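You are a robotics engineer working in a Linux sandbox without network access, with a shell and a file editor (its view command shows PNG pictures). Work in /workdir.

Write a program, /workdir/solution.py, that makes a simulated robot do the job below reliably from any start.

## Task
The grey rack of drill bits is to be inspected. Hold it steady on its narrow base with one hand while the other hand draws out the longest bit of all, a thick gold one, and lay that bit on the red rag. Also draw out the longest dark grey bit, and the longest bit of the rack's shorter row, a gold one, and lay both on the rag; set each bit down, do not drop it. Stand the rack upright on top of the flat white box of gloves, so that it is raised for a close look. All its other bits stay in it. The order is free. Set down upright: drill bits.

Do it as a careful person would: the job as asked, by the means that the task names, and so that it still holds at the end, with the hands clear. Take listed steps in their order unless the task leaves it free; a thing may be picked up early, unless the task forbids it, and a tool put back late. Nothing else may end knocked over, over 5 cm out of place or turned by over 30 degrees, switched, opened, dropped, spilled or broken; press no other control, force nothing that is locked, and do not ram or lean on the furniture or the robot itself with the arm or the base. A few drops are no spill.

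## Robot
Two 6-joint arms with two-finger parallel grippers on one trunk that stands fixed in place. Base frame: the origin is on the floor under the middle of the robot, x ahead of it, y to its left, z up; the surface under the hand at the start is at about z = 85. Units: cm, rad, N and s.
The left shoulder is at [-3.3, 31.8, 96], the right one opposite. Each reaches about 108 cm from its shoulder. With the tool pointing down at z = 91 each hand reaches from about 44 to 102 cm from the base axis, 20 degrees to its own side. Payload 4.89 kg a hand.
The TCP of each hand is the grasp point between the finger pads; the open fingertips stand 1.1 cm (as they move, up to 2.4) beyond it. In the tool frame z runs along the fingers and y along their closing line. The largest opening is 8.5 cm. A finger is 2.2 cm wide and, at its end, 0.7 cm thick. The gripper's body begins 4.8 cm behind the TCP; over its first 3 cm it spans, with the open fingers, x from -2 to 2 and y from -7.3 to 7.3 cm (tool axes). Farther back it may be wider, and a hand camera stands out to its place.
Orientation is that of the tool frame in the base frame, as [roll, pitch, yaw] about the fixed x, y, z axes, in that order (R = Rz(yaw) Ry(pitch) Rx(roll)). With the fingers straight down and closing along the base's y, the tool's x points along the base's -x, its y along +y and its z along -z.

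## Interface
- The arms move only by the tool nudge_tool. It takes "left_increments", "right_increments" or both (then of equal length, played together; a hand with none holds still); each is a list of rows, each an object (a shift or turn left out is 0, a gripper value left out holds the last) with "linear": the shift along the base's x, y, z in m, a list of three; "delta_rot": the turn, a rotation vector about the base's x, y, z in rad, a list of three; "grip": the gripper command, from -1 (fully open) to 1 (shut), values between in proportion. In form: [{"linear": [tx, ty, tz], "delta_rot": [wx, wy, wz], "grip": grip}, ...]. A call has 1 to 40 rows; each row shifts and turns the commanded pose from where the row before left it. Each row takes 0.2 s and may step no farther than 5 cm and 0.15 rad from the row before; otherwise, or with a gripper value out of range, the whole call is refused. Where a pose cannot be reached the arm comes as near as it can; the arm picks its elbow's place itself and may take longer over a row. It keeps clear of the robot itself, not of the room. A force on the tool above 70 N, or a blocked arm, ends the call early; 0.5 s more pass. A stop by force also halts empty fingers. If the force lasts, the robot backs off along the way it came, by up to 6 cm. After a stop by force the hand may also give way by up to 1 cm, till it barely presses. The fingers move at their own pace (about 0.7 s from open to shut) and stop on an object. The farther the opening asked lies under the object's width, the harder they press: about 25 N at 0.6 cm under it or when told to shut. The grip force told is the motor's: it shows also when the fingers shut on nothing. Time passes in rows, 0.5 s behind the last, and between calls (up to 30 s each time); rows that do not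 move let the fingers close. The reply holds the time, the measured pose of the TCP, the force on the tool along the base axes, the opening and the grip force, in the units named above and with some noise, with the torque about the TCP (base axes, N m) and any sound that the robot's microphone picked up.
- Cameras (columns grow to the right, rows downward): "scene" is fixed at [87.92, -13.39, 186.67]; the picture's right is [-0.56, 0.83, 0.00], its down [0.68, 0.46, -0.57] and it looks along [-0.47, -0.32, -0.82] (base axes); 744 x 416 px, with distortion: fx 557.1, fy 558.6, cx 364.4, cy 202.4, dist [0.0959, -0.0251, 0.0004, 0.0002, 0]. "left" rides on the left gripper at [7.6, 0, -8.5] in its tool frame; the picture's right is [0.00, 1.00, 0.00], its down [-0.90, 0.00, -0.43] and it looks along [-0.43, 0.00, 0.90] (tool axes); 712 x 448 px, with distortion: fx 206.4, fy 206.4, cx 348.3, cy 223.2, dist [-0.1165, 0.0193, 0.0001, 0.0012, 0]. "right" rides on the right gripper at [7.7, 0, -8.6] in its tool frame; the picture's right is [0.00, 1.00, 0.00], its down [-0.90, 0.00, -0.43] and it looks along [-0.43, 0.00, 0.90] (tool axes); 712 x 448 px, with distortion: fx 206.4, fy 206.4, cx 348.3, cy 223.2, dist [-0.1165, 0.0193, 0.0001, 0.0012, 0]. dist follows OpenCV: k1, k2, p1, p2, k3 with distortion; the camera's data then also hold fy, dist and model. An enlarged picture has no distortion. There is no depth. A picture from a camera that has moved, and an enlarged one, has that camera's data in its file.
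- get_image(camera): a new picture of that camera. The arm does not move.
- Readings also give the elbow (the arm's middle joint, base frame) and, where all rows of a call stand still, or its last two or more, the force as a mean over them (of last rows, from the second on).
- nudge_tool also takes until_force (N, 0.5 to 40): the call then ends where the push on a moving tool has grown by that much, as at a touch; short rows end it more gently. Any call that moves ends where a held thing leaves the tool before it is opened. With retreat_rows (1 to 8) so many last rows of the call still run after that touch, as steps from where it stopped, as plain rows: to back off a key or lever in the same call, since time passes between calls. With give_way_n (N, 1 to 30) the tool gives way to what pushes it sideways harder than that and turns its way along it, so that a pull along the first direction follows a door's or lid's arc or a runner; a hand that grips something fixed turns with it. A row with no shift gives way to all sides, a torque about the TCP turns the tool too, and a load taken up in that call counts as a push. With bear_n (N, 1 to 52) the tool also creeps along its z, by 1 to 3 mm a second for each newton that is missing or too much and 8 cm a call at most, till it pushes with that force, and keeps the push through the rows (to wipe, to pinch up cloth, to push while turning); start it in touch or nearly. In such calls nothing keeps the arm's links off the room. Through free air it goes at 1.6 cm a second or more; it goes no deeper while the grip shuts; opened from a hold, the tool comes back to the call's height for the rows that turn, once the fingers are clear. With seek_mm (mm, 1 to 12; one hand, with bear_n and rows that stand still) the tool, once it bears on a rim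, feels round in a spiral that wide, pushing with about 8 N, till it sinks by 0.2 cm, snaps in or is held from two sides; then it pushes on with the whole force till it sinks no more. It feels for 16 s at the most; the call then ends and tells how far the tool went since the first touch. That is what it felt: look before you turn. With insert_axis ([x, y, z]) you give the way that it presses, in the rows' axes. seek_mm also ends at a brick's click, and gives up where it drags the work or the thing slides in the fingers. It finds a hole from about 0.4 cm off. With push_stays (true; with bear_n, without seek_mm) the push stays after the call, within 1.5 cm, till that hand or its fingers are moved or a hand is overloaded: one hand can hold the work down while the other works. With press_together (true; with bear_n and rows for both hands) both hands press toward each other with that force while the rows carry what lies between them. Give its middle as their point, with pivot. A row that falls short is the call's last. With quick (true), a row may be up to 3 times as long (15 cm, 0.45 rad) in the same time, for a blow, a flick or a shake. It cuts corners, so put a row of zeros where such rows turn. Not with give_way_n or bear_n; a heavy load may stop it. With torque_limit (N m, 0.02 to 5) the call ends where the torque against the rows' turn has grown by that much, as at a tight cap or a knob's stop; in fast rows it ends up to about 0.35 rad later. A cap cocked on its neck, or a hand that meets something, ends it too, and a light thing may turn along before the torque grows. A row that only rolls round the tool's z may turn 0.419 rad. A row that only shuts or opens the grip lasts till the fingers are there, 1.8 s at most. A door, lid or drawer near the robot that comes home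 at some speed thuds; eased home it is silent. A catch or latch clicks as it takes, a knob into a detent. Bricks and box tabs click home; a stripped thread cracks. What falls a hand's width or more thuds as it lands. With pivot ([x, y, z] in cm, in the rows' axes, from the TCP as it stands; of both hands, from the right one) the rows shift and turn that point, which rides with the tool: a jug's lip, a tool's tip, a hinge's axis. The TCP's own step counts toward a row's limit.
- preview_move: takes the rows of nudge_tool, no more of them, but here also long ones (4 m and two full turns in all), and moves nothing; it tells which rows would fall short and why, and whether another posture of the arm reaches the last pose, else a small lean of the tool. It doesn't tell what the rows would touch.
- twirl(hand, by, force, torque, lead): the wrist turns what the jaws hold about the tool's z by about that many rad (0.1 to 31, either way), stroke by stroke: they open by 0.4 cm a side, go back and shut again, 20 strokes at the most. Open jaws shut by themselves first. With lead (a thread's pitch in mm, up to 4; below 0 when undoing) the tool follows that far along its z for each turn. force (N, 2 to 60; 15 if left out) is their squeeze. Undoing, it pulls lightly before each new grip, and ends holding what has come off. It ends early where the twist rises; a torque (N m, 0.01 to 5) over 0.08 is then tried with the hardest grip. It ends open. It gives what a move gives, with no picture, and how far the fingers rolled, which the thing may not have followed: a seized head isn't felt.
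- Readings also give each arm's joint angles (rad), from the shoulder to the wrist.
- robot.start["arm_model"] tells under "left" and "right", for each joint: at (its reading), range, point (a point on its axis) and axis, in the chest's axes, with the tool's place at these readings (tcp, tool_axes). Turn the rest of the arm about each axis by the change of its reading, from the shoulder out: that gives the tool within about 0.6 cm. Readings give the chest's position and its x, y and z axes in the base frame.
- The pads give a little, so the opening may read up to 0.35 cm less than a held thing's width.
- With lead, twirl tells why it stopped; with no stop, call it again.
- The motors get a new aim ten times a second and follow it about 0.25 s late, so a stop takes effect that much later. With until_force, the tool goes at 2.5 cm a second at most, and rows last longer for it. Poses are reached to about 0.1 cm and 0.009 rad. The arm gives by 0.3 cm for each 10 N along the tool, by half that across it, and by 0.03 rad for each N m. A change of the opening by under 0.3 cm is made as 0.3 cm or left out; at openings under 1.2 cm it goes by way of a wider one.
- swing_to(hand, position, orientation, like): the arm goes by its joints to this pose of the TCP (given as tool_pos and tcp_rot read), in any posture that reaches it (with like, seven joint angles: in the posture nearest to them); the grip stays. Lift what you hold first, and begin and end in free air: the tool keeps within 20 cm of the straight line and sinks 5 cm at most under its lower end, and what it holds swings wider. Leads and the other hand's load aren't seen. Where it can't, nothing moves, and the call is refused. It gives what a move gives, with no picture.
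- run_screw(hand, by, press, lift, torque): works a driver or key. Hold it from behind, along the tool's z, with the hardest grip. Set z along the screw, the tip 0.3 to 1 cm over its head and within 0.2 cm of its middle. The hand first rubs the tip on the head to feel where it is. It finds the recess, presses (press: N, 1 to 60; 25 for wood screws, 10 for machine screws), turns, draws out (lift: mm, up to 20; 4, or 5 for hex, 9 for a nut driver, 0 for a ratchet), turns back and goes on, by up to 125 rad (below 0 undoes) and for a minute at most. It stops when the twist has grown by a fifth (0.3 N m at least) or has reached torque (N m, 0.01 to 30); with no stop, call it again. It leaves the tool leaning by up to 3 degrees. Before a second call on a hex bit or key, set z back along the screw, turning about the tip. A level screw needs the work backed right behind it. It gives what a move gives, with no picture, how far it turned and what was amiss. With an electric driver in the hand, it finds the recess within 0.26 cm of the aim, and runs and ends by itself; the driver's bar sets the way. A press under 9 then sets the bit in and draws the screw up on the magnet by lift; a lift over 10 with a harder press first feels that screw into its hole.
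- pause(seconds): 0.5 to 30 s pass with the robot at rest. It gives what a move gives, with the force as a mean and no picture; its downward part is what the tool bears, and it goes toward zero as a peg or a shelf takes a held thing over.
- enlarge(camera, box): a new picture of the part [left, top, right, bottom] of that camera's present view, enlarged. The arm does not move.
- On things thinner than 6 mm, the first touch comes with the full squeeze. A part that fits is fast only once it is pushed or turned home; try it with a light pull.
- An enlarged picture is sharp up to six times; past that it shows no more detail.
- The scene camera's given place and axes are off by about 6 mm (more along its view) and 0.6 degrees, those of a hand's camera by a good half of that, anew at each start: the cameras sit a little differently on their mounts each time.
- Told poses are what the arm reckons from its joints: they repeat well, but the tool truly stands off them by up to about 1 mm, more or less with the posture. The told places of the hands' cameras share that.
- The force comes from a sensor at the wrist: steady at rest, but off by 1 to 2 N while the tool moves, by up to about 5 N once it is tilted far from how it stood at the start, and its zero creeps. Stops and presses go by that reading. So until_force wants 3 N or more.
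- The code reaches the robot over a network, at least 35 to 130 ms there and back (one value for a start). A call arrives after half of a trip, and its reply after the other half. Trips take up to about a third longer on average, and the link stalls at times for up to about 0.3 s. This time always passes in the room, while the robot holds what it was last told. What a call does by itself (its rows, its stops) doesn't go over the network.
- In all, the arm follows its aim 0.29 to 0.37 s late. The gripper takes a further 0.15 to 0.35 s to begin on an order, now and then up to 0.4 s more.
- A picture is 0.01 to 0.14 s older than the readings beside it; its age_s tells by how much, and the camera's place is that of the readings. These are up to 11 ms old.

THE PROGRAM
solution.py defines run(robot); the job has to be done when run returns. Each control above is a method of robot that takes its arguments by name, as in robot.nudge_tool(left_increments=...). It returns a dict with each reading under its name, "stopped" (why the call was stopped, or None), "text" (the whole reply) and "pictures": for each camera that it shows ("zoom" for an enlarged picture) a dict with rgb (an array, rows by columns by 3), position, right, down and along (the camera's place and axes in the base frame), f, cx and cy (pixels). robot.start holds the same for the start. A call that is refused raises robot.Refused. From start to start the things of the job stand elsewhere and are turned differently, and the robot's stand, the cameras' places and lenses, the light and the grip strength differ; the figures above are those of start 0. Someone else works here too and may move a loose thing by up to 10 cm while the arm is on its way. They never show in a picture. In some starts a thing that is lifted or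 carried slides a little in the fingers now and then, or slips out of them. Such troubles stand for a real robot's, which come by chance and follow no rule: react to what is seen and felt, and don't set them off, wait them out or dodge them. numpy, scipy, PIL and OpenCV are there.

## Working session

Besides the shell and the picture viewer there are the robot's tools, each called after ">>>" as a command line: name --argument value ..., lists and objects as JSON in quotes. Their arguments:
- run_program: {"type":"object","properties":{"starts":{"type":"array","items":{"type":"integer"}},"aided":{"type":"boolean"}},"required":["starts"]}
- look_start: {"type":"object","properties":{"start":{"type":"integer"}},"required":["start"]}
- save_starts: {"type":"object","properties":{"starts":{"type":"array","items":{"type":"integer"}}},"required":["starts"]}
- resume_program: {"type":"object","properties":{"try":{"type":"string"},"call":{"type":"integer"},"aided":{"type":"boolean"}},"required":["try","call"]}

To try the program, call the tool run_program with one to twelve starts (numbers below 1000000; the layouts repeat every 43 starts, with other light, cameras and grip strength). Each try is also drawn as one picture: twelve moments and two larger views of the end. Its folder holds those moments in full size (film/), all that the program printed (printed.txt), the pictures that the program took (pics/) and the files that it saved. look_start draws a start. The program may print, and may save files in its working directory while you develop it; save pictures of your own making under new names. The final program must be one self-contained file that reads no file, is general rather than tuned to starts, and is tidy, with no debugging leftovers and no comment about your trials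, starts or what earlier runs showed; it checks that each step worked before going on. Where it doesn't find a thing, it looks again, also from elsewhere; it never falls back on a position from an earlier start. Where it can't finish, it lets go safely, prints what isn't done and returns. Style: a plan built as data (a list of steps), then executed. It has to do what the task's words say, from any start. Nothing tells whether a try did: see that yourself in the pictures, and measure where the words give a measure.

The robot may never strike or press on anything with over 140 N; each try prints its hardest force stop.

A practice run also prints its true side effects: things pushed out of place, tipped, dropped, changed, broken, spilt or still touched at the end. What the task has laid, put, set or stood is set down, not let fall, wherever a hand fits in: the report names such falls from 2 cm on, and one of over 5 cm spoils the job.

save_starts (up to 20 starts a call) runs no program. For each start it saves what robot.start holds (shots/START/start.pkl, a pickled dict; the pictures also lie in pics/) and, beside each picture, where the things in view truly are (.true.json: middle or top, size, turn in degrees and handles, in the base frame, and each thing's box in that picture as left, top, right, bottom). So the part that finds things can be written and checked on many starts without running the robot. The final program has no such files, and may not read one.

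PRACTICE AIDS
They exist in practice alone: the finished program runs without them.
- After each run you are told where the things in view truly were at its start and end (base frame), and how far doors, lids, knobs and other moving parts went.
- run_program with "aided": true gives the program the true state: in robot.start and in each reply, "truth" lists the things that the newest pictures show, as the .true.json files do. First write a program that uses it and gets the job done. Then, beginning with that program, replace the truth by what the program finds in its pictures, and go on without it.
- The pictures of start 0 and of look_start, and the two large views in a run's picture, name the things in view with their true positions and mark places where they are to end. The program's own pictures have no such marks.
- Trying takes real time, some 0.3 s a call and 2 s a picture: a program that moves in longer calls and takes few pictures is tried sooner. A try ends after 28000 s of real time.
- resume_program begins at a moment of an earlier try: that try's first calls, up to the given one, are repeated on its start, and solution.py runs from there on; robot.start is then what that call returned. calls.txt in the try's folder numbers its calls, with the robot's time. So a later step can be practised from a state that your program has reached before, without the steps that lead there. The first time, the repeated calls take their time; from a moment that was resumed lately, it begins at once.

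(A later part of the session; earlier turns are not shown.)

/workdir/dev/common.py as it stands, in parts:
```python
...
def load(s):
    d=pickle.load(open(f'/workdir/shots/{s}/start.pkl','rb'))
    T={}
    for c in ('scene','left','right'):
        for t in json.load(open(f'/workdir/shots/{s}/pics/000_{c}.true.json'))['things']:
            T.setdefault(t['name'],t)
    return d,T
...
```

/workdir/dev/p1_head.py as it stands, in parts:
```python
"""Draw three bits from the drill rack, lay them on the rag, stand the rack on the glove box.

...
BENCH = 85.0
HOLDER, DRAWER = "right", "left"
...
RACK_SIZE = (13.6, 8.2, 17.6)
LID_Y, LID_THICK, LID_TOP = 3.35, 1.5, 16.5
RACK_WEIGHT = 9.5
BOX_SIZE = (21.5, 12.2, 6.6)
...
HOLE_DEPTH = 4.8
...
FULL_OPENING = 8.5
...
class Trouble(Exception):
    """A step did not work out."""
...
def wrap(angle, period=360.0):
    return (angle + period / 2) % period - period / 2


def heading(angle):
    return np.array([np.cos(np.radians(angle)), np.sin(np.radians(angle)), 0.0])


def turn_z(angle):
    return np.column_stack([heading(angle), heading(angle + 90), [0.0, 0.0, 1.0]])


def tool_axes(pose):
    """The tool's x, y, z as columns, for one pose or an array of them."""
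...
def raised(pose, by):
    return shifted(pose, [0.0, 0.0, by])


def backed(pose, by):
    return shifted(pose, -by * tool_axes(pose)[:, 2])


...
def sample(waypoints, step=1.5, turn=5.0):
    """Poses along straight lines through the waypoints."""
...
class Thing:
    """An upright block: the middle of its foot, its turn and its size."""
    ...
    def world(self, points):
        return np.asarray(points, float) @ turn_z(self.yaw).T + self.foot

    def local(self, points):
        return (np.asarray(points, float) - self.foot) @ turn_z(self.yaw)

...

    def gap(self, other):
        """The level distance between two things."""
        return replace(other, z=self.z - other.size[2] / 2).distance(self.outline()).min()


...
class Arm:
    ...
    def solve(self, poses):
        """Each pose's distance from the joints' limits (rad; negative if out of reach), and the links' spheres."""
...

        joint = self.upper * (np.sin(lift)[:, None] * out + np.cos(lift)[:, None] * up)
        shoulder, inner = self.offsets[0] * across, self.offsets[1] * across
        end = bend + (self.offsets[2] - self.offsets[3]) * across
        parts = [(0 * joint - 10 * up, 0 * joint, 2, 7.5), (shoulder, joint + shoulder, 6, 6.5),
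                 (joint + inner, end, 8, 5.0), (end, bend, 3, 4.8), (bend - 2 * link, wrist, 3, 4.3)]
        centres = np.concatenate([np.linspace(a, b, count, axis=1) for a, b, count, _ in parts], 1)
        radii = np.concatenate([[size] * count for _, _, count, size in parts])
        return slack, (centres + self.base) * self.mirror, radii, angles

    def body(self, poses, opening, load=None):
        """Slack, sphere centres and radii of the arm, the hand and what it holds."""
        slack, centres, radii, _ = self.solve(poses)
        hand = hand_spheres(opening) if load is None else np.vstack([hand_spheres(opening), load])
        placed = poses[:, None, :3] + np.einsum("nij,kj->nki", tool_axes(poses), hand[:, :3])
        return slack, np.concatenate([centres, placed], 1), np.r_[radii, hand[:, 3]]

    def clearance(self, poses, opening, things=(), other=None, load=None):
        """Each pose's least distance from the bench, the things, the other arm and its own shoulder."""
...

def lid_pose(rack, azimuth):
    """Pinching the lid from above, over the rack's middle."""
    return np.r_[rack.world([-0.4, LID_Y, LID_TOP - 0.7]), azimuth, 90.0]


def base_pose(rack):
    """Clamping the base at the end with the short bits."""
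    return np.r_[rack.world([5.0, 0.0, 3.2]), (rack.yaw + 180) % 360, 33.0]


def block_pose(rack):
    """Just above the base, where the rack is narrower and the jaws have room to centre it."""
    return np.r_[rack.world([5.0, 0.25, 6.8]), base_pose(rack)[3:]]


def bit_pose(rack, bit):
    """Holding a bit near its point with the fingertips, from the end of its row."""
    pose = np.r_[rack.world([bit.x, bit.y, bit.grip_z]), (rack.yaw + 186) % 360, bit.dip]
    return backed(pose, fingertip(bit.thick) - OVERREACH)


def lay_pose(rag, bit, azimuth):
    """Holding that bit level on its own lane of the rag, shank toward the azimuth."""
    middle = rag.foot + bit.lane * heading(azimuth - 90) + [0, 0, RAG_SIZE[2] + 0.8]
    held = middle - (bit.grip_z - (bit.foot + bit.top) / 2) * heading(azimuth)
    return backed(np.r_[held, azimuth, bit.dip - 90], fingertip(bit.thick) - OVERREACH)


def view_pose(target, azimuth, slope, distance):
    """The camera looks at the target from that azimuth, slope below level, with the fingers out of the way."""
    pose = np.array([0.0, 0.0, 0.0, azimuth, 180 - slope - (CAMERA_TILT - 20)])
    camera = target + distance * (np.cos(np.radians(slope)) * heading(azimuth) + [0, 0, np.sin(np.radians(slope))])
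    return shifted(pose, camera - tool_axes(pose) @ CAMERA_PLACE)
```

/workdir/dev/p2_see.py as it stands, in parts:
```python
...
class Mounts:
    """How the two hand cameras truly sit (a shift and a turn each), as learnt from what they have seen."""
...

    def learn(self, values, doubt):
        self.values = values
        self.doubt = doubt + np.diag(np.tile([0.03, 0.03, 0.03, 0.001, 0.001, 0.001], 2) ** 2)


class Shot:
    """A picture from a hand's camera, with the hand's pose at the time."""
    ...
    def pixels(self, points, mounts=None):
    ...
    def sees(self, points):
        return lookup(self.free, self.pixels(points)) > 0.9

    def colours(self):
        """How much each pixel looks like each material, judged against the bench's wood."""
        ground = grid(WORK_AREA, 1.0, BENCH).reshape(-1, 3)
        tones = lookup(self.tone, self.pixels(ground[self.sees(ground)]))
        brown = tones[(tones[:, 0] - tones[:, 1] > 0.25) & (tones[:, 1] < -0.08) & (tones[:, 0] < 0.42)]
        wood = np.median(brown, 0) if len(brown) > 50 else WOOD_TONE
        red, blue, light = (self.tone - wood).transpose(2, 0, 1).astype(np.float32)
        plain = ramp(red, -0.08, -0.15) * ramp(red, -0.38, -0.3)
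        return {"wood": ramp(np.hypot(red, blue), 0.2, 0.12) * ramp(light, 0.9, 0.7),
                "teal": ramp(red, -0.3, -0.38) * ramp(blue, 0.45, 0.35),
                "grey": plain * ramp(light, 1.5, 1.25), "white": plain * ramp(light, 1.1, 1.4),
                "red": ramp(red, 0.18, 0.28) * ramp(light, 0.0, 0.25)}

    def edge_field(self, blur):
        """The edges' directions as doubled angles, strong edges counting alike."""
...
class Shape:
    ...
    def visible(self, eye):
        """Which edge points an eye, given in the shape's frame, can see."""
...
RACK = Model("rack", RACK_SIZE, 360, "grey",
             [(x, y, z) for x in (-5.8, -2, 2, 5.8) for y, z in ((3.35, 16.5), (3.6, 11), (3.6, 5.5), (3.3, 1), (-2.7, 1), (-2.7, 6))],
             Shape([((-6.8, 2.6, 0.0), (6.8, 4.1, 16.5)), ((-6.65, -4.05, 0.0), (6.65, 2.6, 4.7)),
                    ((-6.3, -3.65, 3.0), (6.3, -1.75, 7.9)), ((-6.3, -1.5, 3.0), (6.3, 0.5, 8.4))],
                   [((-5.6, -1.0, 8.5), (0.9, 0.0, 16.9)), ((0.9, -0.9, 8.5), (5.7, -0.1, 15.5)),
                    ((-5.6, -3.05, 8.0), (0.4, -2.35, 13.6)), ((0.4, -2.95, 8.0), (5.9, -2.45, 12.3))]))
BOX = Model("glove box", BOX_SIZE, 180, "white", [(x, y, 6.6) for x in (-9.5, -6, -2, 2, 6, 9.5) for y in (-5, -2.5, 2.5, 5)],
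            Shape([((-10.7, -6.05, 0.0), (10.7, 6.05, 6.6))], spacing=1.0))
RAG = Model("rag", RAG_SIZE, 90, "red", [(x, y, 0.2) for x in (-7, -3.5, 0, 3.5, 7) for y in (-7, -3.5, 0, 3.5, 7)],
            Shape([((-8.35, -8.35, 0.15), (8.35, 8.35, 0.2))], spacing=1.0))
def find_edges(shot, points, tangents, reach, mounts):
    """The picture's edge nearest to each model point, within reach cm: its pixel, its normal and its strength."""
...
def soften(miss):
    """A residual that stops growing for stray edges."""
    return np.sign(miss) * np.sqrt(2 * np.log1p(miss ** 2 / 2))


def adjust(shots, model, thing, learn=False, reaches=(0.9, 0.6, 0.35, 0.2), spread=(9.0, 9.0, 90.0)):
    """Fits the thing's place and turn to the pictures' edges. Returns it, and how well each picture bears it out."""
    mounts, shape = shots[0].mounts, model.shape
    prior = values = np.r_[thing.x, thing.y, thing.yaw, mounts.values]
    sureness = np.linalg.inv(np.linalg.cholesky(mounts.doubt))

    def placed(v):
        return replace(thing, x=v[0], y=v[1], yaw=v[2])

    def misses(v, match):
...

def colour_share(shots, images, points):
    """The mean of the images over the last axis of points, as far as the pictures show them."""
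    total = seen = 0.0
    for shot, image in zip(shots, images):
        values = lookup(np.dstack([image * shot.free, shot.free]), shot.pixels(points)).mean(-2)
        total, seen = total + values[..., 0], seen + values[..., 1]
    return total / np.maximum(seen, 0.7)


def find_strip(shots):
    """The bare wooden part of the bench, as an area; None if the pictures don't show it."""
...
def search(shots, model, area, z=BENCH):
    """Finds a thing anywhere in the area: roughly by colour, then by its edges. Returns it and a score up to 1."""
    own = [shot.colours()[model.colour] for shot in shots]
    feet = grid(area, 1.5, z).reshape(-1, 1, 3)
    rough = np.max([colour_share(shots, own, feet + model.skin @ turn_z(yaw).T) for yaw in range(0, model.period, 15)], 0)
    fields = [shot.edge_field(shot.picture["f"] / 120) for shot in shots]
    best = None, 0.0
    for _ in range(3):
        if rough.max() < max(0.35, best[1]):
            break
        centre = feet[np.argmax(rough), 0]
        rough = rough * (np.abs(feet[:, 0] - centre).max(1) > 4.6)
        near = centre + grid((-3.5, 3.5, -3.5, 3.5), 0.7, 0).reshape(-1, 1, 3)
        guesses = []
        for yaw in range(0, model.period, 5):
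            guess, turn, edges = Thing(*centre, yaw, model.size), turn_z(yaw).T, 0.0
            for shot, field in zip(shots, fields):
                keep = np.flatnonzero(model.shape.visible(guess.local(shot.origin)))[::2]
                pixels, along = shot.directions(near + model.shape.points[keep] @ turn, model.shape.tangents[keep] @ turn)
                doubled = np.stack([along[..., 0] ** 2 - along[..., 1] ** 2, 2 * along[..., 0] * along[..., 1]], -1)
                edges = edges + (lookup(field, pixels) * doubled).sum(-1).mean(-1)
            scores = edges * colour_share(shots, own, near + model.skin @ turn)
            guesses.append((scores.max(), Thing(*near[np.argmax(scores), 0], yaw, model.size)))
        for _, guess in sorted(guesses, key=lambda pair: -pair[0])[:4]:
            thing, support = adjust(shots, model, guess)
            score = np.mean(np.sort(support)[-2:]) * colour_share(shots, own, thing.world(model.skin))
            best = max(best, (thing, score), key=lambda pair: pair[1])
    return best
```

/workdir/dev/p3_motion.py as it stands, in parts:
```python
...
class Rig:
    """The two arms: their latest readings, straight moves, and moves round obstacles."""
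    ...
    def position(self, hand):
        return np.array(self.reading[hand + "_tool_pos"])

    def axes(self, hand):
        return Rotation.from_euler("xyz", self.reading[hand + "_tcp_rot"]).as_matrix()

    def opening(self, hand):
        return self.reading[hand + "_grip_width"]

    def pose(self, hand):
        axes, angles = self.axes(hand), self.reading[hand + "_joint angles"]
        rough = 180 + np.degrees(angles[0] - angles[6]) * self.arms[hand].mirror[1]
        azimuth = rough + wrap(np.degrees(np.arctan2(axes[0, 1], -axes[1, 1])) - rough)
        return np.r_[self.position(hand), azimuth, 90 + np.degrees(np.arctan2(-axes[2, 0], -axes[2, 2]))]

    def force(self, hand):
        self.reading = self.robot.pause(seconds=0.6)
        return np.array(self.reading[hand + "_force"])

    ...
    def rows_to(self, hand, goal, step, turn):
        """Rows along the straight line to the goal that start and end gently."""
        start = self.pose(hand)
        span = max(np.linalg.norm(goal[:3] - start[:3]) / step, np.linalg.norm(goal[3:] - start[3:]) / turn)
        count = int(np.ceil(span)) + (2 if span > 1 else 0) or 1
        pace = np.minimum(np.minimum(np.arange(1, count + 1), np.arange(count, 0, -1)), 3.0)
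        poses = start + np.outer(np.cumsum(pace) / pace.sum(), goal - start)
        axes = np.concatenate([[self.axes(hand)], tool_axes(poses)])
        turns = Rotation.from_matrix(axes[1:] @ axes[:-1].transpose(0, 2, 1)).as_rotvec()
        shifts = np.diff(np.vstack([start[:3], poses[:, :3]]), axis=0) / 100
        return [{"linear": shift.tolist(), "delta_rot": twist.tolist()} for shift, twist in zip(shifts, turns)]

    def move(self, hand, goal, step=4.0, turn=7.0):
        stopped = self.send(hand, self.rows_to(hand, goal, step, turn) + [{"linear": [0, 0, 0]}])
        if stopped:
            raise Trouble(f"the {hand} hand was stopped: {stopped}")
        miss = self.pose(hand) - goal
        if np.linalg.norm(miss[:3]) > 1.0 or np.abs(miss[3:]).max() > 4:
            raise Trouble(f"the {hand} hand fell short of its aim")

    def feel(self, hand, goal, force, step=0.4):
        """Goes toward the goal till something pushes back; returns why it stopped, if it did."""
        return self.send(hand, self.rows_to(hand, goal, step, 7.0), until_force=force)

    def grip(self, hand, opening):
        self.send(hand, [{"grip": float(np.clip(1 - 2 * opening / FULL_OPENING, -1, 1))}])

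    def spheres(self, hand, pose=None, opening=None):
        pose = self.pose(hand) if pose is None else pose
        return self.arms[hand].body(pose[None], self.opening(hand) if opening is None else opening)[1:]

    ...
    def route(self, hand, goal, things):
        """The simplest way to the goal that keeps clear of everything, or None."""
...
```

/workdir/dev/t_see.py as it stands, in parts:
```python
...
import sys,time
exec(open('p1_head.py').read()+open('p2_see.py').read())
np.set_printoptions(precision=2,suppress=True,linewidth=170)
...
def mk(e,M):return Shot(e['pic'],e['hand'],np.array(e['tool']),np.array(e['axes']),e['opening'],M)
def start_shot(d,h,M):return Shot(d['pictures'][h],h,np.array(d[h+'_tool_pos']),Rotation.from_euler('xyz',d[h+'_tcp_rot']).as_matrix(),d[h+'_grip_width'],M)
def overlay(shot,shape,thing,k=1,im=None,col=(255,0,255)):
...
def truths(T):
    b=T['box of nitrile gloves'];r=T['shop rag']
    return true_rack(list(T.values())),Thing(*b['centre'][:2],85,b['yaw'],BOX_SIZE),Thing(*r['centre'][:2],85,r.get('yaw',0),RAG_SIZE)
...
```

View /workdir/dev/out/z.png

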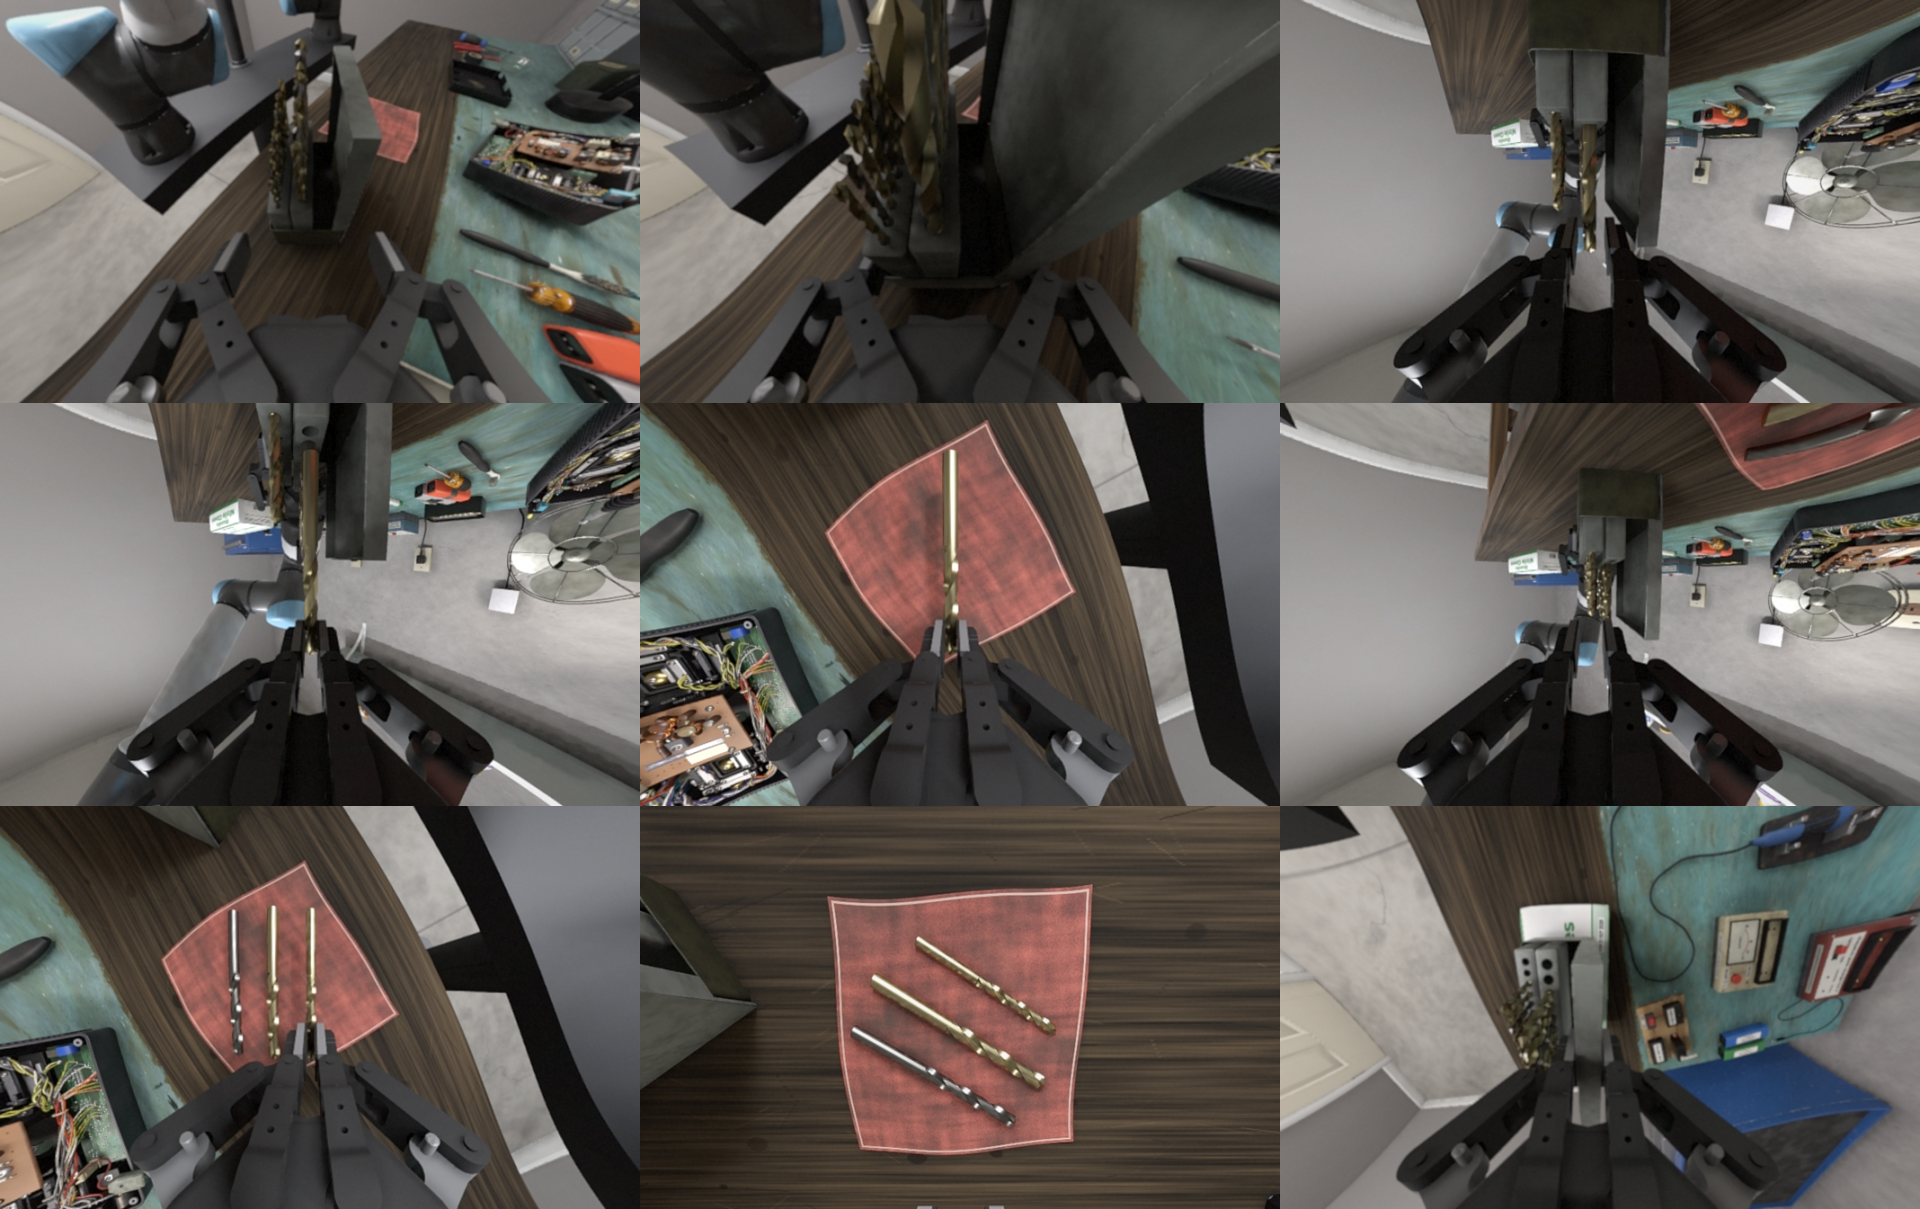

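```bash
cd /workdir/dev; python3 - <<'E'
s=open('p2_see.py').read()
# fits in the thing's own frame, returned with what they tell of the mounts
a=s.index('def adjust(');b=s.index('def colour_share(')
s=s[:a]+'''Fit = namedtuple("Fit", "thing support mounts doubt")


def adjust(shots, model, thing, spread=(9.0, 9.0, 90.0)):
    """Fits the thing to the pictures' edges; spread is how far it may be off along its x and y and in its turn."""
    mounts, shape = shots[0].mounts, model.shape
    prior = values = np.r_[0.0, 0.0, 0.0, mounts.values]
    sureness = np.linalg.inv(np.linalg.cholesky(mounts.doubt))

    def placed(v):
        return Thing(*thing.world([v[0], v[1], 0.0]), thing.yaw + v[2], thing.size)

    def misses(v, match):
        shot, points, found, normals, _ = match
        offsets = shot.pixels(placed(v).world(points), v[3:]) - found
        return (offsets * normals).sum(1) / max(shot.picture["f"] * 0.06 / np.linalg.norm(thing.foot - shot.origin), 0.8)

    def residuals(v):
        edges = [soften(misses(v, match)) * match[-1] * 0.3 for match in matches]
        return np.concatenate(edges + [v[:3] / spread, sureness @ (v[3:] - prior[3:])])

    for reach in (0.9, 0.6, 0.35, 0.2):
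        now, matches = placed(values), []
        for shot in shots:
            keep = shape.visible(now.local(shot.origin)) & shot.sees(now.world(shape.points))
            points, tangents = shape.points[keep], shape.tangents[keep] @ turn_z(now.yaw).T
            matches.append((shot, points, *find_edges(shot, now.world(points), tangents, reach, values[3:])))
        fit = least_squares(residuals, values, x_scale=[1, 1, 5] + 2 * [1, 1, 1, 0.03, 0.03, 0.03], max_nfev=8)
        values = fit.x
    support = [((np.abs(misses(values, match)) < 1.5) * match[-1]).sum() / max(len(match[1]), 25) for match in matches]
    return Fit(placed(values), np.array(support), values[3:], np.linalg.inv(fit.jac.T @ fit.jac)[3:, 3:])


'''+s[b:]
s=s.replace('''    def learn(self, values, doubt):
        self.values = values
        self.doubt = doubt +''','''    def learn(self, fit):
        self.values = fit.mounts
        self.doubt = fit.doubt +''')
s=s.replace('''    fields = [shot.edge_field(shot.picture["f"] / 120) for shot in shots]
''','').replace('''        guesses = []
''','''        fields = [shot.edge_field(0.38 * shot.picture["f"] / np.linalg.norm(centre - shot.origin)) for shot in shots]
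        guesses = []
''')
s=s.replace('''            thing, support = adjust(shots, model, guess)
            score = np.mean(np.sort(support)[-2:]) * colour_share(shots, own, thing.world(model.skin))
            best = max(best, (thing, score), key=lambda pair: pair[1])
''','''            fit = adjust(shots, model, guess)
            score = fit.support.mean() * colour_share(shots, own, fit.thing.world(model.skin))
            best = max(best, (fit.thing, score), key=lambda pair: pair[1])
''')
s=s.replace('''    def colours(self):''','''    def hide(self, points):
        """Leaves out the part of the picture that a thing with these corners covers."""
        outline = np.clip(self.pixels(points), -5000, 5000).astype(np.int32)
        cv2.fillConvexPoly(self.free, cv2.convexHull(outline), 0)

    def colours(self):''')
open('p2_see.py','w').write(s)

s=open('p1_head.py').read()
s=s.replace('''        return slack, (centres + self.base) * self.mirror, radii, angles
''','''        return slack, (centres + self.base) * self.mirror, radii
''').replace("slack, centres, radii, _ = self.solve(poses)","slack, centres, radii = self.solve(poses)")
s=s.replace('''def view_pose(''','''def rack_spheres(rack, pose):
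    """Spheres in the tool frame that cover the lower half of a rack held at this pose."""
    centres = rack.world(list(product((-5.2, -1.7, 1.7, 5.2), (-2.5, 2.5), (2.0, 5.5, 9.0))))
    return np.c_[(centres - pose[:3]) @ tool_axes(pose), np.full(len(centres), 2.0)]


def bit_spheres(bit):
    """Spheres in the tool frame that cover a held bit."""
    pose = bit_pose(Thing(0, 0, 0, 0, RACK_SIZE), bit)
    centres = np.linspace([bit.x, bit.y, bit.foot + 0.5], [bit.x, bit.y, bit.top - 0.5], 10)
    return np.c_[(centres - pose[:3]) @ tool_axes(pose), np.full(len(centres), 0.6)]


def view_pose(''')
s=s.replace('''    def gap(self, other):''','''    def corners(self):
        return np.vstack([self.outline(count=3), self.outline(count=3) + [0, 0, self.size[2]]])

    def gap(self, other):''')
s=s.replace('''def lid_pose(rack, azimuth):
    """Pinching the lid from above, over the rack's middle."""
    return np.r_[rack.world([-0.4, LID_Y, LID_TOP - 0.7]), azimuth, 90.0]
''','''def lid_pose(rack, azimuth):
    """Pinching the lid from above, in the posture nearest to that azimuth."""
    return np.r_[rack.world(LID_GRIP), azimuth + wrap(rack.yaw - azimuth, 180), 90.0]
''').replace("LID_Y, LID_THICK, LID_TOP = 3.35, 1.5, 16.5\n","LID_GRIP, LID_THICK = np.array([-0.4, 3.35, 15.8]), 1.5\n")
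open('p1_head.py','w').write(s)
E
cat > p4_job.py <<'E'


# ---------------------------------------------------------------- the job

SURVEY_SPOTS = ({DRAWER: (46, -5), HOLDER: (46, -55)}, {DRAWER: (50, -15), HOLDER: (50, -75)},
                {DRAWER: (52, 10), HOLDER: (44, -40)})
REST = {DRAWER: np.array([42.0, 8.0, 120.0, 180.0, 90.0]), HOLDER: np.array([45.0, -55.0, 124.0, 180.0, 90.0])}
STAND_OFF = 6.5
CARRY_HEIGHT = 1.6
LOOSE, SET_DOWN, CLAMPED = (9.0, 9.0, 90.0), (1.0, 0.2, 1.0), (1.0, 0.08, 0.4)


class Job:
    """What is known of the scene, and the steps that change it."""

    def __init__(self, robot):
        self.robot, self.rig, self.mounts = robot, Rig(robot), Mounts()
        self.strip = self.rack = self.box = self.rag = None
        self.views, self.fit, self.expected = [], None, None
        self.held = {HOLDER: None, DRAWER: None}
        self.way_out = {}
        self.lay_azimuth = None
        self.drawn = []

    # -------- looking

    def shoot(self, hand):
        picture = self.robot.get_image(camera=hand)["pictures"][hand]
        return Shot(picture, hand, self.rig.position(hand), self.rig.axes(hand), self.rig.opening(hand), self.mounts)

    def look(self, hand, poses):
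        """Takes a picture from the first of these poses that the hand can get to."""
        for pose in poses:
            if self.rig.route(hand, pose, self.obstacles()):
                self.rig.travel(hand, pose, self.obstacles())
                return self.shoot(hand)
        raise Trouble(f"the {hand} hand has no clear way to look")

    def find(self, model, shots, z=BENCH):
        thing, score = search(shots, model, self.strip + np.array([2, -2, 2, -2]), z)
        if score < 0.42:
            raise Trouble(f"the {model.name} is not to be seen")
        return thing

    def survey(self):
        """Finds the things from above with the free hands, from other places if need be."""
        for spots in SURVEY_SPOTS:
            try:
                shots = [self.look(hand, [view_pose(np.r_[spot, BENCH], 180, 90, 45)])
                         for hand, spot in spots.items() if hand == DRAWER or not self.held[hand]]
                self.strip = self.strip or find_strip(shots)
                if not self.strip:
                    raise Trouble("the bench is not to be seen")
                self.note_rag(self.find(RAG, shots))
                if not self.held[HOLDER]:
                    self.box = self.find(BOX, shots)
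                    self.note_rack(self.find(RACK, shots, self.rack.z if self.rack else BENCH), LOOSE, shots)
                return
            except Trouble as trouble:
                last = trouble
        raise last

    def note_rag(self, rag):
        """The rag is square: its turn is kept as near as can be to the one known."""
        known = self.rag.yaw if self.rag else 0.0
        self.rag = replace(rag, yaw=known + wrap(rag.yaw - known, 90))

    def note_rack(self, rack, spread, views=()):
        """The rack has a new place: earlier pictures of it now only tell how the cameras sit."""
        if self.fit:
            self.mounts.learn(self.fit)
        self.rack, self.expected, self.views, self.fit = rack, (rack, spread), list(views), None

    def confirm_rack(self, shot):
        """Sharpens the rack's place with one more picture, which has to bear it out."""
        fit = adjust(self.views + [shot], RACK, *self.expected)
        if fit.support[-1] < 0.42 or np.linalg.norm(fit.thing.foot - self.rack.foot) > 1.5:
            raise Trouble("the rack is not where it was")
        self.rack, self.fit, self.views = fit.thing, fit, self.views[-3:] + [shot]

    def inspect_rack(self, hand, azimuths):
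        middle = self.rack.world([0, 0, 9])
        poses = [view_pose(middle, azimuth, slope, 25) for azimuth in azimuths for slope in (55, 70)]
        self.confirm_rack(self.look(hand, poses))

    # -------- room to work

    def clutter(self):
        """Everything that lies behind the bare strip of the bench."""
        return Thing(self.strip[1] + 30, 0, BENCH, 0, (60, 300, 6))

    def obstacles(self):
        things = [self.box, self.strip and self.clutter(), self.held[HOLDER] != "lid" and self.rack]
        return [thing for thing in things if thing]

    def on_strip(self, thing, margin):
        points = thing.outline(margin)[:, :2]
        return (points > self.strip[::2]).all() and (points < self.strip[1::2]).all()

    def best_lay(self, spot):
        """The room for laying the bits while the rack is held on that spot, and the best azimuth for it."""
        holder, options = self.rig.spheres(HOLDER, base_pose(spot), RACK_SIZE[1]), []
        for turn in (180, 90, 270, 150, 210, 120, 240, 0):
            poses = np.array([raised(lay_pose(self.rag, bit, self.rag.yaw + turn), by) for bit in BITS for by in (1, 5)])
            room = self.rig.arms[DRAWER].clearance(poses, 2.0, [spot, self.box, self.clutter()], holder).min()
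            options.append((min(room, 3.0), turn))
            if room >= 3.0:
                break
        return max(options, key=lambda option: option[0])

    def room_at(self, spot):
        """The least clearance that the job has with the rack on that spot."""
        room = min(spot.gap(self.rag) + 1.0, spot.gap(self.box))
        if room < 2.0 or not self.on_strip(spot, 1.0):
            return -99.0
        things, arms = [self.box, self.clutter()], self.rig.arms
        holding = sample([backed(block_pose(spot), STAND_OFF), block_pose(spot), base_pose(spot), backed(base_pose(spot), STAND_OFF)])
        drawing = np.array([backed(raised(bit_pose(spot, bit), up), back)
                            for bit in BITS for up in (0, HOLE_DEPTH + 1) for back in (0, STAND_OFF)])
        room = min(room, arms[HOLDER].clearance(holding, FULL_OPENING, things).min())
        if room > 0:
            holder = self.rig.spheres(HOLDER, base_pose(spot), RACK_SIZE[1])
            room = min(room, arms[DRAWER].clearance(drawing, 2.0, things, holder).min(), self.best_lay(spot)[0])
        return room

    def best_spot(self):
        """A place for the rack that both hands reach well, near the rag and not far from where it is."""
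        middle = np.array([np.mean(self.strip[:2]), self.rag.y - 21, BENCH])
        spots = [Thing(*middle + [dx, dy, 0], yaw, RACK_SIZE)
                 for dx, dy, yaw in product(range(-8, 9, 2), range(-24, 50, 2), range(-105, -20, 15))]
        costs = [0.05 * np.linalg.norm(spot.foot - middle) + 0.01 * abs(spot.yaw + 55)
                 + 0.01 * np.linalg.norm(spot.foot - self.rack.foot) for spot in spots]
        best, worth = None, -2.0
        for index in np.argsort(costs):
            if 3.0 - costs[index] <= worth:
                break
            room = self.room_at(spots[index])
            if room > 1.0 and room - costs[index] > worth:
                best, worth = spots[index], room - costs[index]
        if best is None:
            raise Trouble("there is no room to work on the rack")
        return best

    # -------- taking hold and letting go

    def reach(self, hand, pose):
        """Slides the open fingers in from their stand-off."""
        self.way_out[hand] = self.rig.opening(hand)
        if self.rig.feel(hand, pose, 4.0):
            raise Trouble(f"the {hand} hand met something on its way in")

    def pinch(self, hand, width, what):
        self.rig.grip(hand, 0.0)
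        if not -0.35 < self.rig.opening(hand) - width < 0.2:
            raise Trouble(f"the {hand} hand did not get hold of the {what}")

    def leave(self, hand):
        """Opens the fingers and draws them straight back."""
        self.held[hand] = self.rig.load[hand] = None
        if hand in self.way_out:
            self.rig.grip(hand, self.way_out.pop(hand))
            self.rig.move(hand, backed(self.rig.pose(hand), STAND_OFF), step=1.5)

    def still_holds(self, hand):
        return self.rig.opening(hand) > 0.3

    # -------- the rack

    def carried_rack(self):
        pose = self.rig.pose(HOLDER)
        yaw = pose[3] + self.grip_turn
        return Thing(*pose[:3] - turn_z(yaw) @ LID_GRIP, yaw, RACK_SIZE)

    def carry_pose(self, place):
        """The hand's pose that puts the lifted rack in that place, by the shorter turn."""
        return lid_pose(place, self.rig.pose(HOLDER)[3] + wrap(place.yaw - self.carried_rack().yaw))

    def lift_rack(self, place):
        """Takes the rack by its lid, in a posture from which it can be turned as that place needs."""
        turn = wrap(place.yaw - self.rack.yaw)
        azimuth = lid_pose(self.rack, 145 - turn / 2)[3]
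        self.rig.grip(HOLDER, LID_THICK + 1.2)
        self.confirm_rack(self.look(HOLDER, [raised(lid_pose(self.rack, azimuth), STAND_OFF)]))
        pose = lid_pose(self.rack, azimuth)
        self.rig.move(HOLDER, raised(pose, 4.8))
        self.reach(HOLDER, pose)
        empty = self.rig.force(HOLDER)[2]
        self.pinch(HOLDER, LID_THICK, "lid")
        self.held[HOLDER], self.grip_turn = "lid", self.rack.yaw - pose[3]
        self.rig.load[HOLDER] = rack_spheres(self.rack, pose)
        self.rig.move(HOLDER, raised(pose, CARRY_HEIGHT), step=0.6)
        if empty - self.rig.force(HOLDER)[2] < RACK_WEIGHT / 2:
            raise Trouble("the rack did not come up")

    def carry_rack(self, place):
        self.rig.travel(HOLDER, raised(self.carry_pose(place), CARRY_HEIGHT), self.obstacles(), step=2.0, turn=5.0)

    def stand_rack(self, z):
        """Lowers the rack till what is under it, at height z, bears it; then lets go."""
        pose = self.rig.pose(HOLDER)
        touched = self.rig.feel(HOLDER, np.r_[pose[:2], z + LID_GRIP[2] - 0.8, pose[3:]], 7.0, step=0.3)
        if not (touched and self.still_holds(HOLDER) and self.carried_rack().z < z + 2.8):
            raise Trouble("the rack did not come to stand")
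        self.rig.move(HOLDER, raised(self.rig.pose(HOLDER), -0.15))
        self.note_rack(replace(self.carried_rack(), z=z), SET_DOWN)
        self.leave(HOLDER)
        self.confirm_rack(self.shoot(HOLDER))

    def bring_rack(self):
        if self.held[HOLDER] != "base" and self.room_at(self.rack) < 2.5:
            spot = self.best_spot()
            if self.room_at(self.rack) < self.room_at(spot) - 0.5:
                self.inspect_rack(HOLDER, [(self.rack.yaw - 90 + turn) % 360 for turn in (30, -30, 60, -60, 180)])
                self.lift_rack(spot)
                self.carry_rack(spot)
                self.stand_rack(BENCH)

    def hold_base(self):
        """Centres the rack by a grip on its blocks, then clamps its base, which is nearly as wide as the jaws."""
        if self.held[HOLDER] == "base":
            return
        self.bring_rack()
        self.rig.grip(HOLDER, FULL_OPENING)
        self.confirm_rack(self.look(HOLDER, [backed(block_pose(self.rack), STAND_OFF)]))
        self.rig.move(HOLDER, backed(block_pose(self.rack), 5.0))
        self.reach(HOLDER, block_pose(self.rack))
        self.pinch(HOLDER, 7.8, "rack")
        self.rig.grip(HOLDER, FULL_OPENING)
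        self.reach(HOLDER, base_pose(self.rack))
        self.pinch(HOLDER, RACK_SIZE[1], "base")
        self.held[HOLDER] = "base"
        self.note_rack(self.rack, CLAMPED)

    def release_base(self):
        self.rig.travel(DRAWER, REST[DRAWER], self.obstacles())
        if self.held[HOLDER] == "base":
            self.leave(HOLDER)
            self.note_rack(self.rack, SET_DOWN)

    def watch_box(self):
        """Finds the box anew, past the lifted rack; tells whether it is still where it was."""
        shots = [self.shoot(hand) for hand in (DRAWER, HOLDER)]
        for shot in shots:
            shot.hide(self.carried_rack().corners())
        fit = adjust(shots, BOX, self.box)
        box = fit.thing if fit.support.mean() > 0.5 else self.find(BOX, shots)
        unmoved = np.abs(box.outline() - replace(self.box, yaw=box.yaw + wrap(self.box.yaw - box.yaw, 180)).outline()).max() < 1.0
        self.box = self.box if unmoved else box
        return unmoved

    def on_box(self):
        """The rack's place on the box: in its middle, lengthwise."""
        yaw = self.rack.yaw + wrap(self.box.yaw - self.rack.yaw, 180)
        return Thing(self.box.x, self.box.y, BENCH + BOX_SIZE[2], yaw, RACK_SIZE)

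    def raise_rack(self):
        """Carries the rack low up to the box, and only there lifts it over the edge."""
        self.release_base()
        self.box = self.find(BOX, [self.look(HOLDER, [view_pose(self.on_box().foot, 180, slope, 34) for slope in (90, 75, 60)])])
        self.rig.travel(DRAWER, view_pose(np.array([self.box.x, -62.0, BENCH]), 90, 35, 68), self.obstacles())
        self.lift_rack(self.on_box())
        self.watch_box()
        stops = [replace(self.on_box(), x=x, y=y, z=BENCH) for x, y, _ in np.linspace(self.box.foot, self.rack.foot, 60)]
        beside = next((stop for stop in stops if stop.gap(self.box) > 2.5), None)
        if beside:
            self.carry_rack(beside)
            self.watch_box()
        for _ in range(3):
            pose = self.rig.pose(HOLDER)
            self.rig.move(HOLDER, np.r_[pose[:2], self.carry_pose(self.on_box())[2] + CARRY_HEIGHT, pose[3:]], step=2.0)
            self.carry_rack(self.on_box())
            if self.watch_box():
                return self.stand_rack(self.on_box().z)
        raise Trouble("the glove box does not stay in one place")

    # -------- the bits

    def draw(self, bit):
        """Pulls the bit straight up out of its hole and takes it off the end of its row."""
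        self.hold_base()
        if not self.views:
            self.inspect_rack(DRAWER, [self.rack.yaw + turn for turn in (135, 150, 165, 195)])
        self.rig.grip(DRAWER, bit.thick + 1.0)
        self.confirm_rack(self.look(DRAWER, [backed(bit_pose(self.rack, bit), STAND_OFF)]))
        pose = bit_pose(self.rack, bit)
        self.rig.move(DRAWER, backed(pose, 3.5), step=1.5)
        self.reach(DRAWER, pose)
        self.pinch(DRAWER, bit.thick, bit.name)
        self.drawn.append(bit)
        self.rig.move(DRAWER, raised(pose, HOLE_DEPTH + 1), step=0.7)
        self.held[DRAWER], self.rig.load[DRAWER] = bit, bit_spheres(bit)
        self.rig.move(DRAWER, backed(raised(pose, HOLE_DEPTH + 1), STAND_OFF), step=2.0)
        lowered = raised(self.rig.pose(DRAWER), -6.5)
        if self.rig.clearance(DRAWER, lowered[None], self.obstacles())[0] > 1.0:
            self.rig.move(DRAWER, lowered, step=2.5)

    def lay(self, bit):
        """Lowers the bit onto its lane of the rag, having seen that the rag is still there."""
        if self.lay_azimuth is None:
            self.lay_azimuth = self.best_lay(self.rack)[1]
        for _ in range(3):
            known = self.rag
            pose = lay_pose(known, bit, known.yaw + self.lay_azimuth)
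            self.rig.travel(DRAWER, raised(pose, 2.5), self.obstacles(), step=3.0, turn=6.0)
            self.note_rag(self.find(RAG, [self.shoot(DRAWER)]))
            if np.abs(self.rag.outline() - known.outline()).max() < 1.5:
                self.rag = known
                break
        else:
            raise Trouble("the rag does not stay in one place")
        touched = self.rig.feel(DRAWER, raised(pose, -1.0), 3.0, step=0.25)
        if not (touched and self.still_holds(DRAWER)):
            raise Trouble(f"the {bit.name} did not come to lie")
        self.rig.move(DRAWER, raised(self.rig.pose(DRAWER), 0.1))
        self.leave(DRAWER)

    def move_bit(self, bit):
        if not self.held[DRAWER]:
            self.draw(bit)
        self.lay(self.held[DRAWER])

    def check_rag(self):
        self.look(DRAWER, [view_pose(self.rag.foot, 180, 90, 28)])

    # -------- after trouble, and at the end

    def recover(self):
        """Brings the hands to a safe state and takes a fresh look."""
        self.rig.force(HOLDER)
        if not (self.held[DRAWER] and self.still_holds(DRAWER)):
            self.leave(DRAWER)
        if self.held[HOLDER] == "lid" and self.still_holds(HOLDER):
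            if self.carried_rack().gap(self.box) < 1.0:
                self.carry_rack(self.rack)
            self.stand_rack(BENCH)
        elif self.held[HOLDER] != "base":
            self.leave(HOLDER)
        self.survey()

    def clear_hands(self):
        for hand in (DRAWER, HOLDER):
            self.leave(hand)
            self.rig.travel(hand, REST[hand], self.obstacles())


Step = namedtuple("Step", "words action arguments")
PLAN = [
    Step("find the rack, the glove box and the rag", Job.survey, ()),
    Step("bring the rack within reach of both hands", Job.bring_rack, ()),
    Step("hold the rack by its base", Job.hold_base, ()),
    *[Step(f"lay the {bit.name} on the rag", Job.move_bit, (bit,)) for bit in BITS],
    Step("check the bits on the rag", Job.check_rag, ()),
    Step("stand the rack on the glove box", Job.raise_rack, ()),
    Step("take the hands clear", Job.clear_hands, ()),
]
ATTEMPTS = 4


def perform(job, step):
    for attempt in range(ATTEMPTS):
        try:
            if attempt:
                job.recover()
            step.action(job, *step.arguments)
            return True
        except (Trouble, job.robot.Refused) as trouble:
            print(f"Trouble with '{step.words}': {trouble}")
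    return False


def run(robot):
    job = Job(robot)
    for index, step in enumerate(PLAN):
        if not perform(job, step):
            print("Not done:", "; ".join(later.words for later in PLAN[index:]))
            return
    print("Done.")
E
cat > t_fake.py <<'E'
"""kinematic dry run of the plan: perception replaced by the truth"""
from t_see import *
exec(open('p3_motion.py').read()+open('p4_job.py').read())
class Fake:
    Refused=RuntimeError
    def __init__(s,d):
        s.start=d;s.r={k:v for k,v in d.items() if k!='pictures'};s.calls=0;s.pics=0
        s.az={h:180. for h in('left','right')}
    def pause(s,seconds):
        s.r=dict(s.r,t=s.r['t']+seconds,right_force=[0,0,-9 if s.job.held[HOLDER]=='lid' else 0]);s.calls+=1;return s.r
    def nudge_tool(s,until_force=None,**k):
        (key,rows),=k.items();h=key.split('_')[0];r=s.r=dict(s.r);s.calls+=1
        p=np.array(r[h+'_tool_pos']);R=Rotation.from_euler('xyz',r[h+'_tcp_rot']);r['stopped']=None;p0=p
        for row in rows:
            assert np.linalg.norm(row.get('linear',0))<=.05 and np.linalg.norm(row.get('delta_rot',0))<=.15,row
            p=p+100*np.array(row.get('linear',[0,0,0]));R=Rotation.from_rotvec(row.get('delta_rot',[0,0,0]))*R
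            A=R.as_matrix();s.az[h]+=wrap(np.degrees(np.arctan2(A[0,1],-A[1,1]))-s.az[h])
            if 'grip' in row:r[h+'_grip_width']=(1-row['grip'])*4.25 or s.width;r['t']+=1
        r['t']+=.5+.2*len(rows)
        if until_force and s.job.held[h] and p[2]<p0[2]:r['stopped']='touch';p[2]+=.9
        r[h+'_tool_pos']=p;r[h+'_tcp_rot']=R.as_euler('xyz');r[h+'_joint angles']=[np.radians(s.az[h]-180)*(1 if h=='right' else -1),0,0,0,0,0,0]
        return r
def dry(s,rng=None):
    d,T=load(s);rack,box,rag=truths(T);W={'rack':rack,'glove box':box,'rag':rag};strip=(rag.x-14.5,rag.x+15,rag.y-101,25.)
    while rng is not None:
        n=rng.choice(list(W));a=rng.uniform(0,360);t=W[n];v=heading(a)*rng.uniform(5,10);t=replace(t,x=t.x+v[0],y=t.y+v[1],yaw=t.yaw+rng.uniform(-20,20));o=t.outline()
        if all(min(t.gap(u),u.gap(t))>1 for m,u in W.items() if m!=n) and o[:,0].min()>strip[0] and o[:,0].max()<strip[1] and o[:,1].min()>strip[2]:W[n]=t;break
    f=Fake(d);low=[]
    class J(Job):
        def shoot(j,h):f.pics+=1;return h
        def find(j,m,shots,z=85):return W[m.name]
        def confirm_rack(j,shot):j.views=[1]
        def watch_box(j):f.pics+=2;return True
        def check_rag(j):pass
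        def pinch(j,h,w,what):f.width=w;Job.pinch(j,h,w,what)
    j=f.job=J(f);j.strip=strip;tr=j.rig.travel
    def travel(h,goal,things,step=4.,turn=7.):
        way=j.rig.route(h,goal,things)
        if way:low.append((round(j.rig.clearance(h,sample(way),things).min(),1),h,str(j.held[h])[:12],len(way),round(sample(way)[:,2].max()-max(way[0][2],way[-1][2]),1)))
        tr(h,goal,things,step,turn)
    j.rig.travel=travel;spot=None
    for st in PLAN:
        try:getattr(j,st.action.__name__)(*st.arguments)
        except Trouble as e:print(s,'FAIL',st.words,e,'|',*[f'{n} {t.x:.0f} {t.y:.0f} {t.yaw:.0f}' for n,t in W.items()],spot);return
        if st.action is Job.hold_base:spot=(round(j.rack.x-W['rag'].x),round(j.rack.y-W['rag'].y),round(wrap(j.rack.yaw)),round(float(j.room_at(j.rack)),1))
    hops=[l for l in low if l[4]>0.5 and l[2]!='None']
    if min(low)[0]<1 or hops or spot[3]<2 or '-v' in sys.argv:print(s,spot,j.lay_azimuth,'t',round(f.r['t']),f.calls,f.pics,'min',*min(low),hops)
if __name__=='__main__':
    t0=time.process_time()
    for s in range(43):dry(s,np.random.default_rng(s+100*int(sys.argv[1])) if int(sys.argv[1]) else None)
    print((time.process_time()-t0)/43)
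E
OMP_NUM_THREADS=1 timeout 570 python3 t_fake.py 0 -v 2>&1 | sed 's/np.float64//g' | cut -c1-200
```

```text
0 (-2, -21, -60, 3.0) 180 t 214 92 22 min 1.6 right lid 2 0.0 []
1 (-2, -21, -60, 3.0) 270 t 240 102 22 min 1.6 right lid 2 0.0 [((2.2), 'left', "Bit(name='lo", 5, (1.3))]
2 (5, -21, -96, 3.0) 180 t 177 73 19 min 1.6 right lid 2 0.0 []
3 (-2, -21, -60, 3.0) 180 t 209 92 22 min 1.6 right lid 2 0.0 []
4 (-2, -21, -60, 3.0) 180 t 205 92 22 min 1.6 right lid 2 0.0 []
5 FAIL bring the rack within reach of both hands no clear way for the right hand | rack 47 -45 60 glove box 49 -63 167 rag 48 -19 0 None
6 (0, -21, -75, 3.0) 180 t 203 89 22 min -1.1 right lid 2 0.0 []
7 (-2, -21, -60, 3.0) 180 t 210 92 22 min 1.6 right lid 2 0.0 []
8 FAIL bring the rack within reach of both hands no clear way for the right hand | rack 53 -45 -24 glove box 39 -63 33 rag 43 -19 0 None
9 (-2, -19, -60, 3.0) 180 t 216 97 22 min 1.6 right lid 2 0.0 [((2.1), 'left', "Bit(name='lo", 5, (1.3))]
10 FAIL lay the longest bit on the rag the left hand has no clear way to look | rack 46 -38 158 glove box 44 -65 154 rag 48 -14 0 (-2, -21, -60, 3.0)
11 (0, -21, -75, 3.0) 180 t 206 89 22 min 1.6 right lid 2 0.0 []
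12 (6, -20, -97, 2.8) 270 t 188 73 19 min 1.6 right lid 2 0.0 []
13 (-2, -21, -60, 3.0) 180 t 216 92 22 min 1.6 right lid 2 0.0 []
14 FAIL bring the rack within reach of both hands no clear way for the right hand | rack 46 -40 103 glove box 49 -64 90 rag 48 -19 0 None
15 (0, -21, -75, 3.0) 180 t 205 89 22 min 1.6 right lid 2 0.0 []
16 (-2, -21, -60, 3.0) 180 t 211 92 22 min 1.6 right lid 2 0.0 []
17 (-2, -21, -60, 3.0) 180 t 218 92 22 min 1.6 right lid 2 0.0 []
18 (0, -21, -75, 3.0) 180 t 204 89 22 min 0.6 right lid 2 0.0 []
19 (0, -19, -75, 3.0) 180 t 209 93 22 min 1.6 right lid 2 0.0 [((2.2), 'left', "Bit(name='lo", 4, (1.3))]
20 (-2, -21, -60, 3.0) 180 t 205 92 22 min 1.6 right lid 2 0.0 []
21 FAIL lay the longest bit on the rag the left hand has no clear way to look | rack 38 -56 170 glove box 43 -86 -137 rag 43 -24 0 (0, -21, -75, 3.0)
22 (-2, -21, -60, 3.0) 180 t 208 92 22 min 1.6 right lid 2 0.0 []
23 FAIL lay the longest bit on the rag the left hand has no clear way to look | rack 49 -56 -80 glove box 41 -94 -81 rag 48 -24 0 (1, -32, -80, 3.0)
24 (-2, -21, -60, 3.0) 180 t 219 92 22 min 1.6 right lid 2 0.0 []
25 FAIL bring the rack within reach of both hands no clear way for the right hand | rack 54 -38 -70 glove box 45 -64 53 rag 48 -19 0 None
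26 (-2, -21, -60, 3.0) 180 t 207 89 22 min -99.0 left None 2 0.0 []
27 (-2, -21, -60, 3.0) 180 t 206 92 22 min 1.6 right lid 2 0.0 []
28 FAIL lay the longest dark grey bit on the rag no clear way for the left hand | rack 56 -46 -90 glove box 50 -72 178 rag 48 -24 0 (0, -19, -60, 2.3)
29 (-2, -21, -60, 3.0) 180 t 207 92 22 min -0.8 right lid 2 0.0 []
30 (0, -21, -75, 3.0) 180 t 205 89 22 min 1.6 right lid 2 0.0 []
31 (-2, -21, -60, 3.0) 180 t 214 92 22 min 1.6 right lid 2 0.0 []
32 (-2, -21, -60, 3.0) 180 t 207 92 22 min 1.6 right lid 2 0.0 []
33 (-2, -21, -60, 3.0) 180 t 205 89 22 min -99.0 left None 2 0.0 []
34 (-2, -21, -60, 3.0) 180 t 207 92 22 min 1.6 right lid 2 0.0 []
35 FAIL lay the longest bit on the rag the left hand has no clear way to look | rack 43 -33 166 glove box 46 -81 -107 rag 48 -14 0 (-2, -21, -60, 3.0)
36 FAIL lay the longest bit on the rag the left hand has no clear way to look | rack 46 -45 130 glove box 38 -86 -106 rag 43 -14 0 (-2, -21, -60, 3.0)
37 (0, -21, -75, 3.0) 180 t 207 89 22 min 1.6 right lid 2 0.0 []
38 (0, -19, -75, 3.0) 180 t 213 93 22 min 1.6 right lid 2 0.0 [((2.2), 'left', "Bit(name='lo", 4, (1.3))]
39 (-2, -21, -60, 3.0) 180 t 218 92 22 min 1.6 right lid 2 0.0 []
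40 (-2, -21, -60, 3.0) 180 t 203 89 22 min -99.0 left None 2 0.0 []
41 (-2, -21, -60, 3.0) 270 t 238 102 22 min 1.6 right lid 2 0.0 [((2.2), 'left', "Bit(name='lo", 5, (1.3))]
42 (-2, -21, -60, 3.0) 180 t 209 92 22 min 0.5 right lid 2 0.0 []
0.9453555966744186
```

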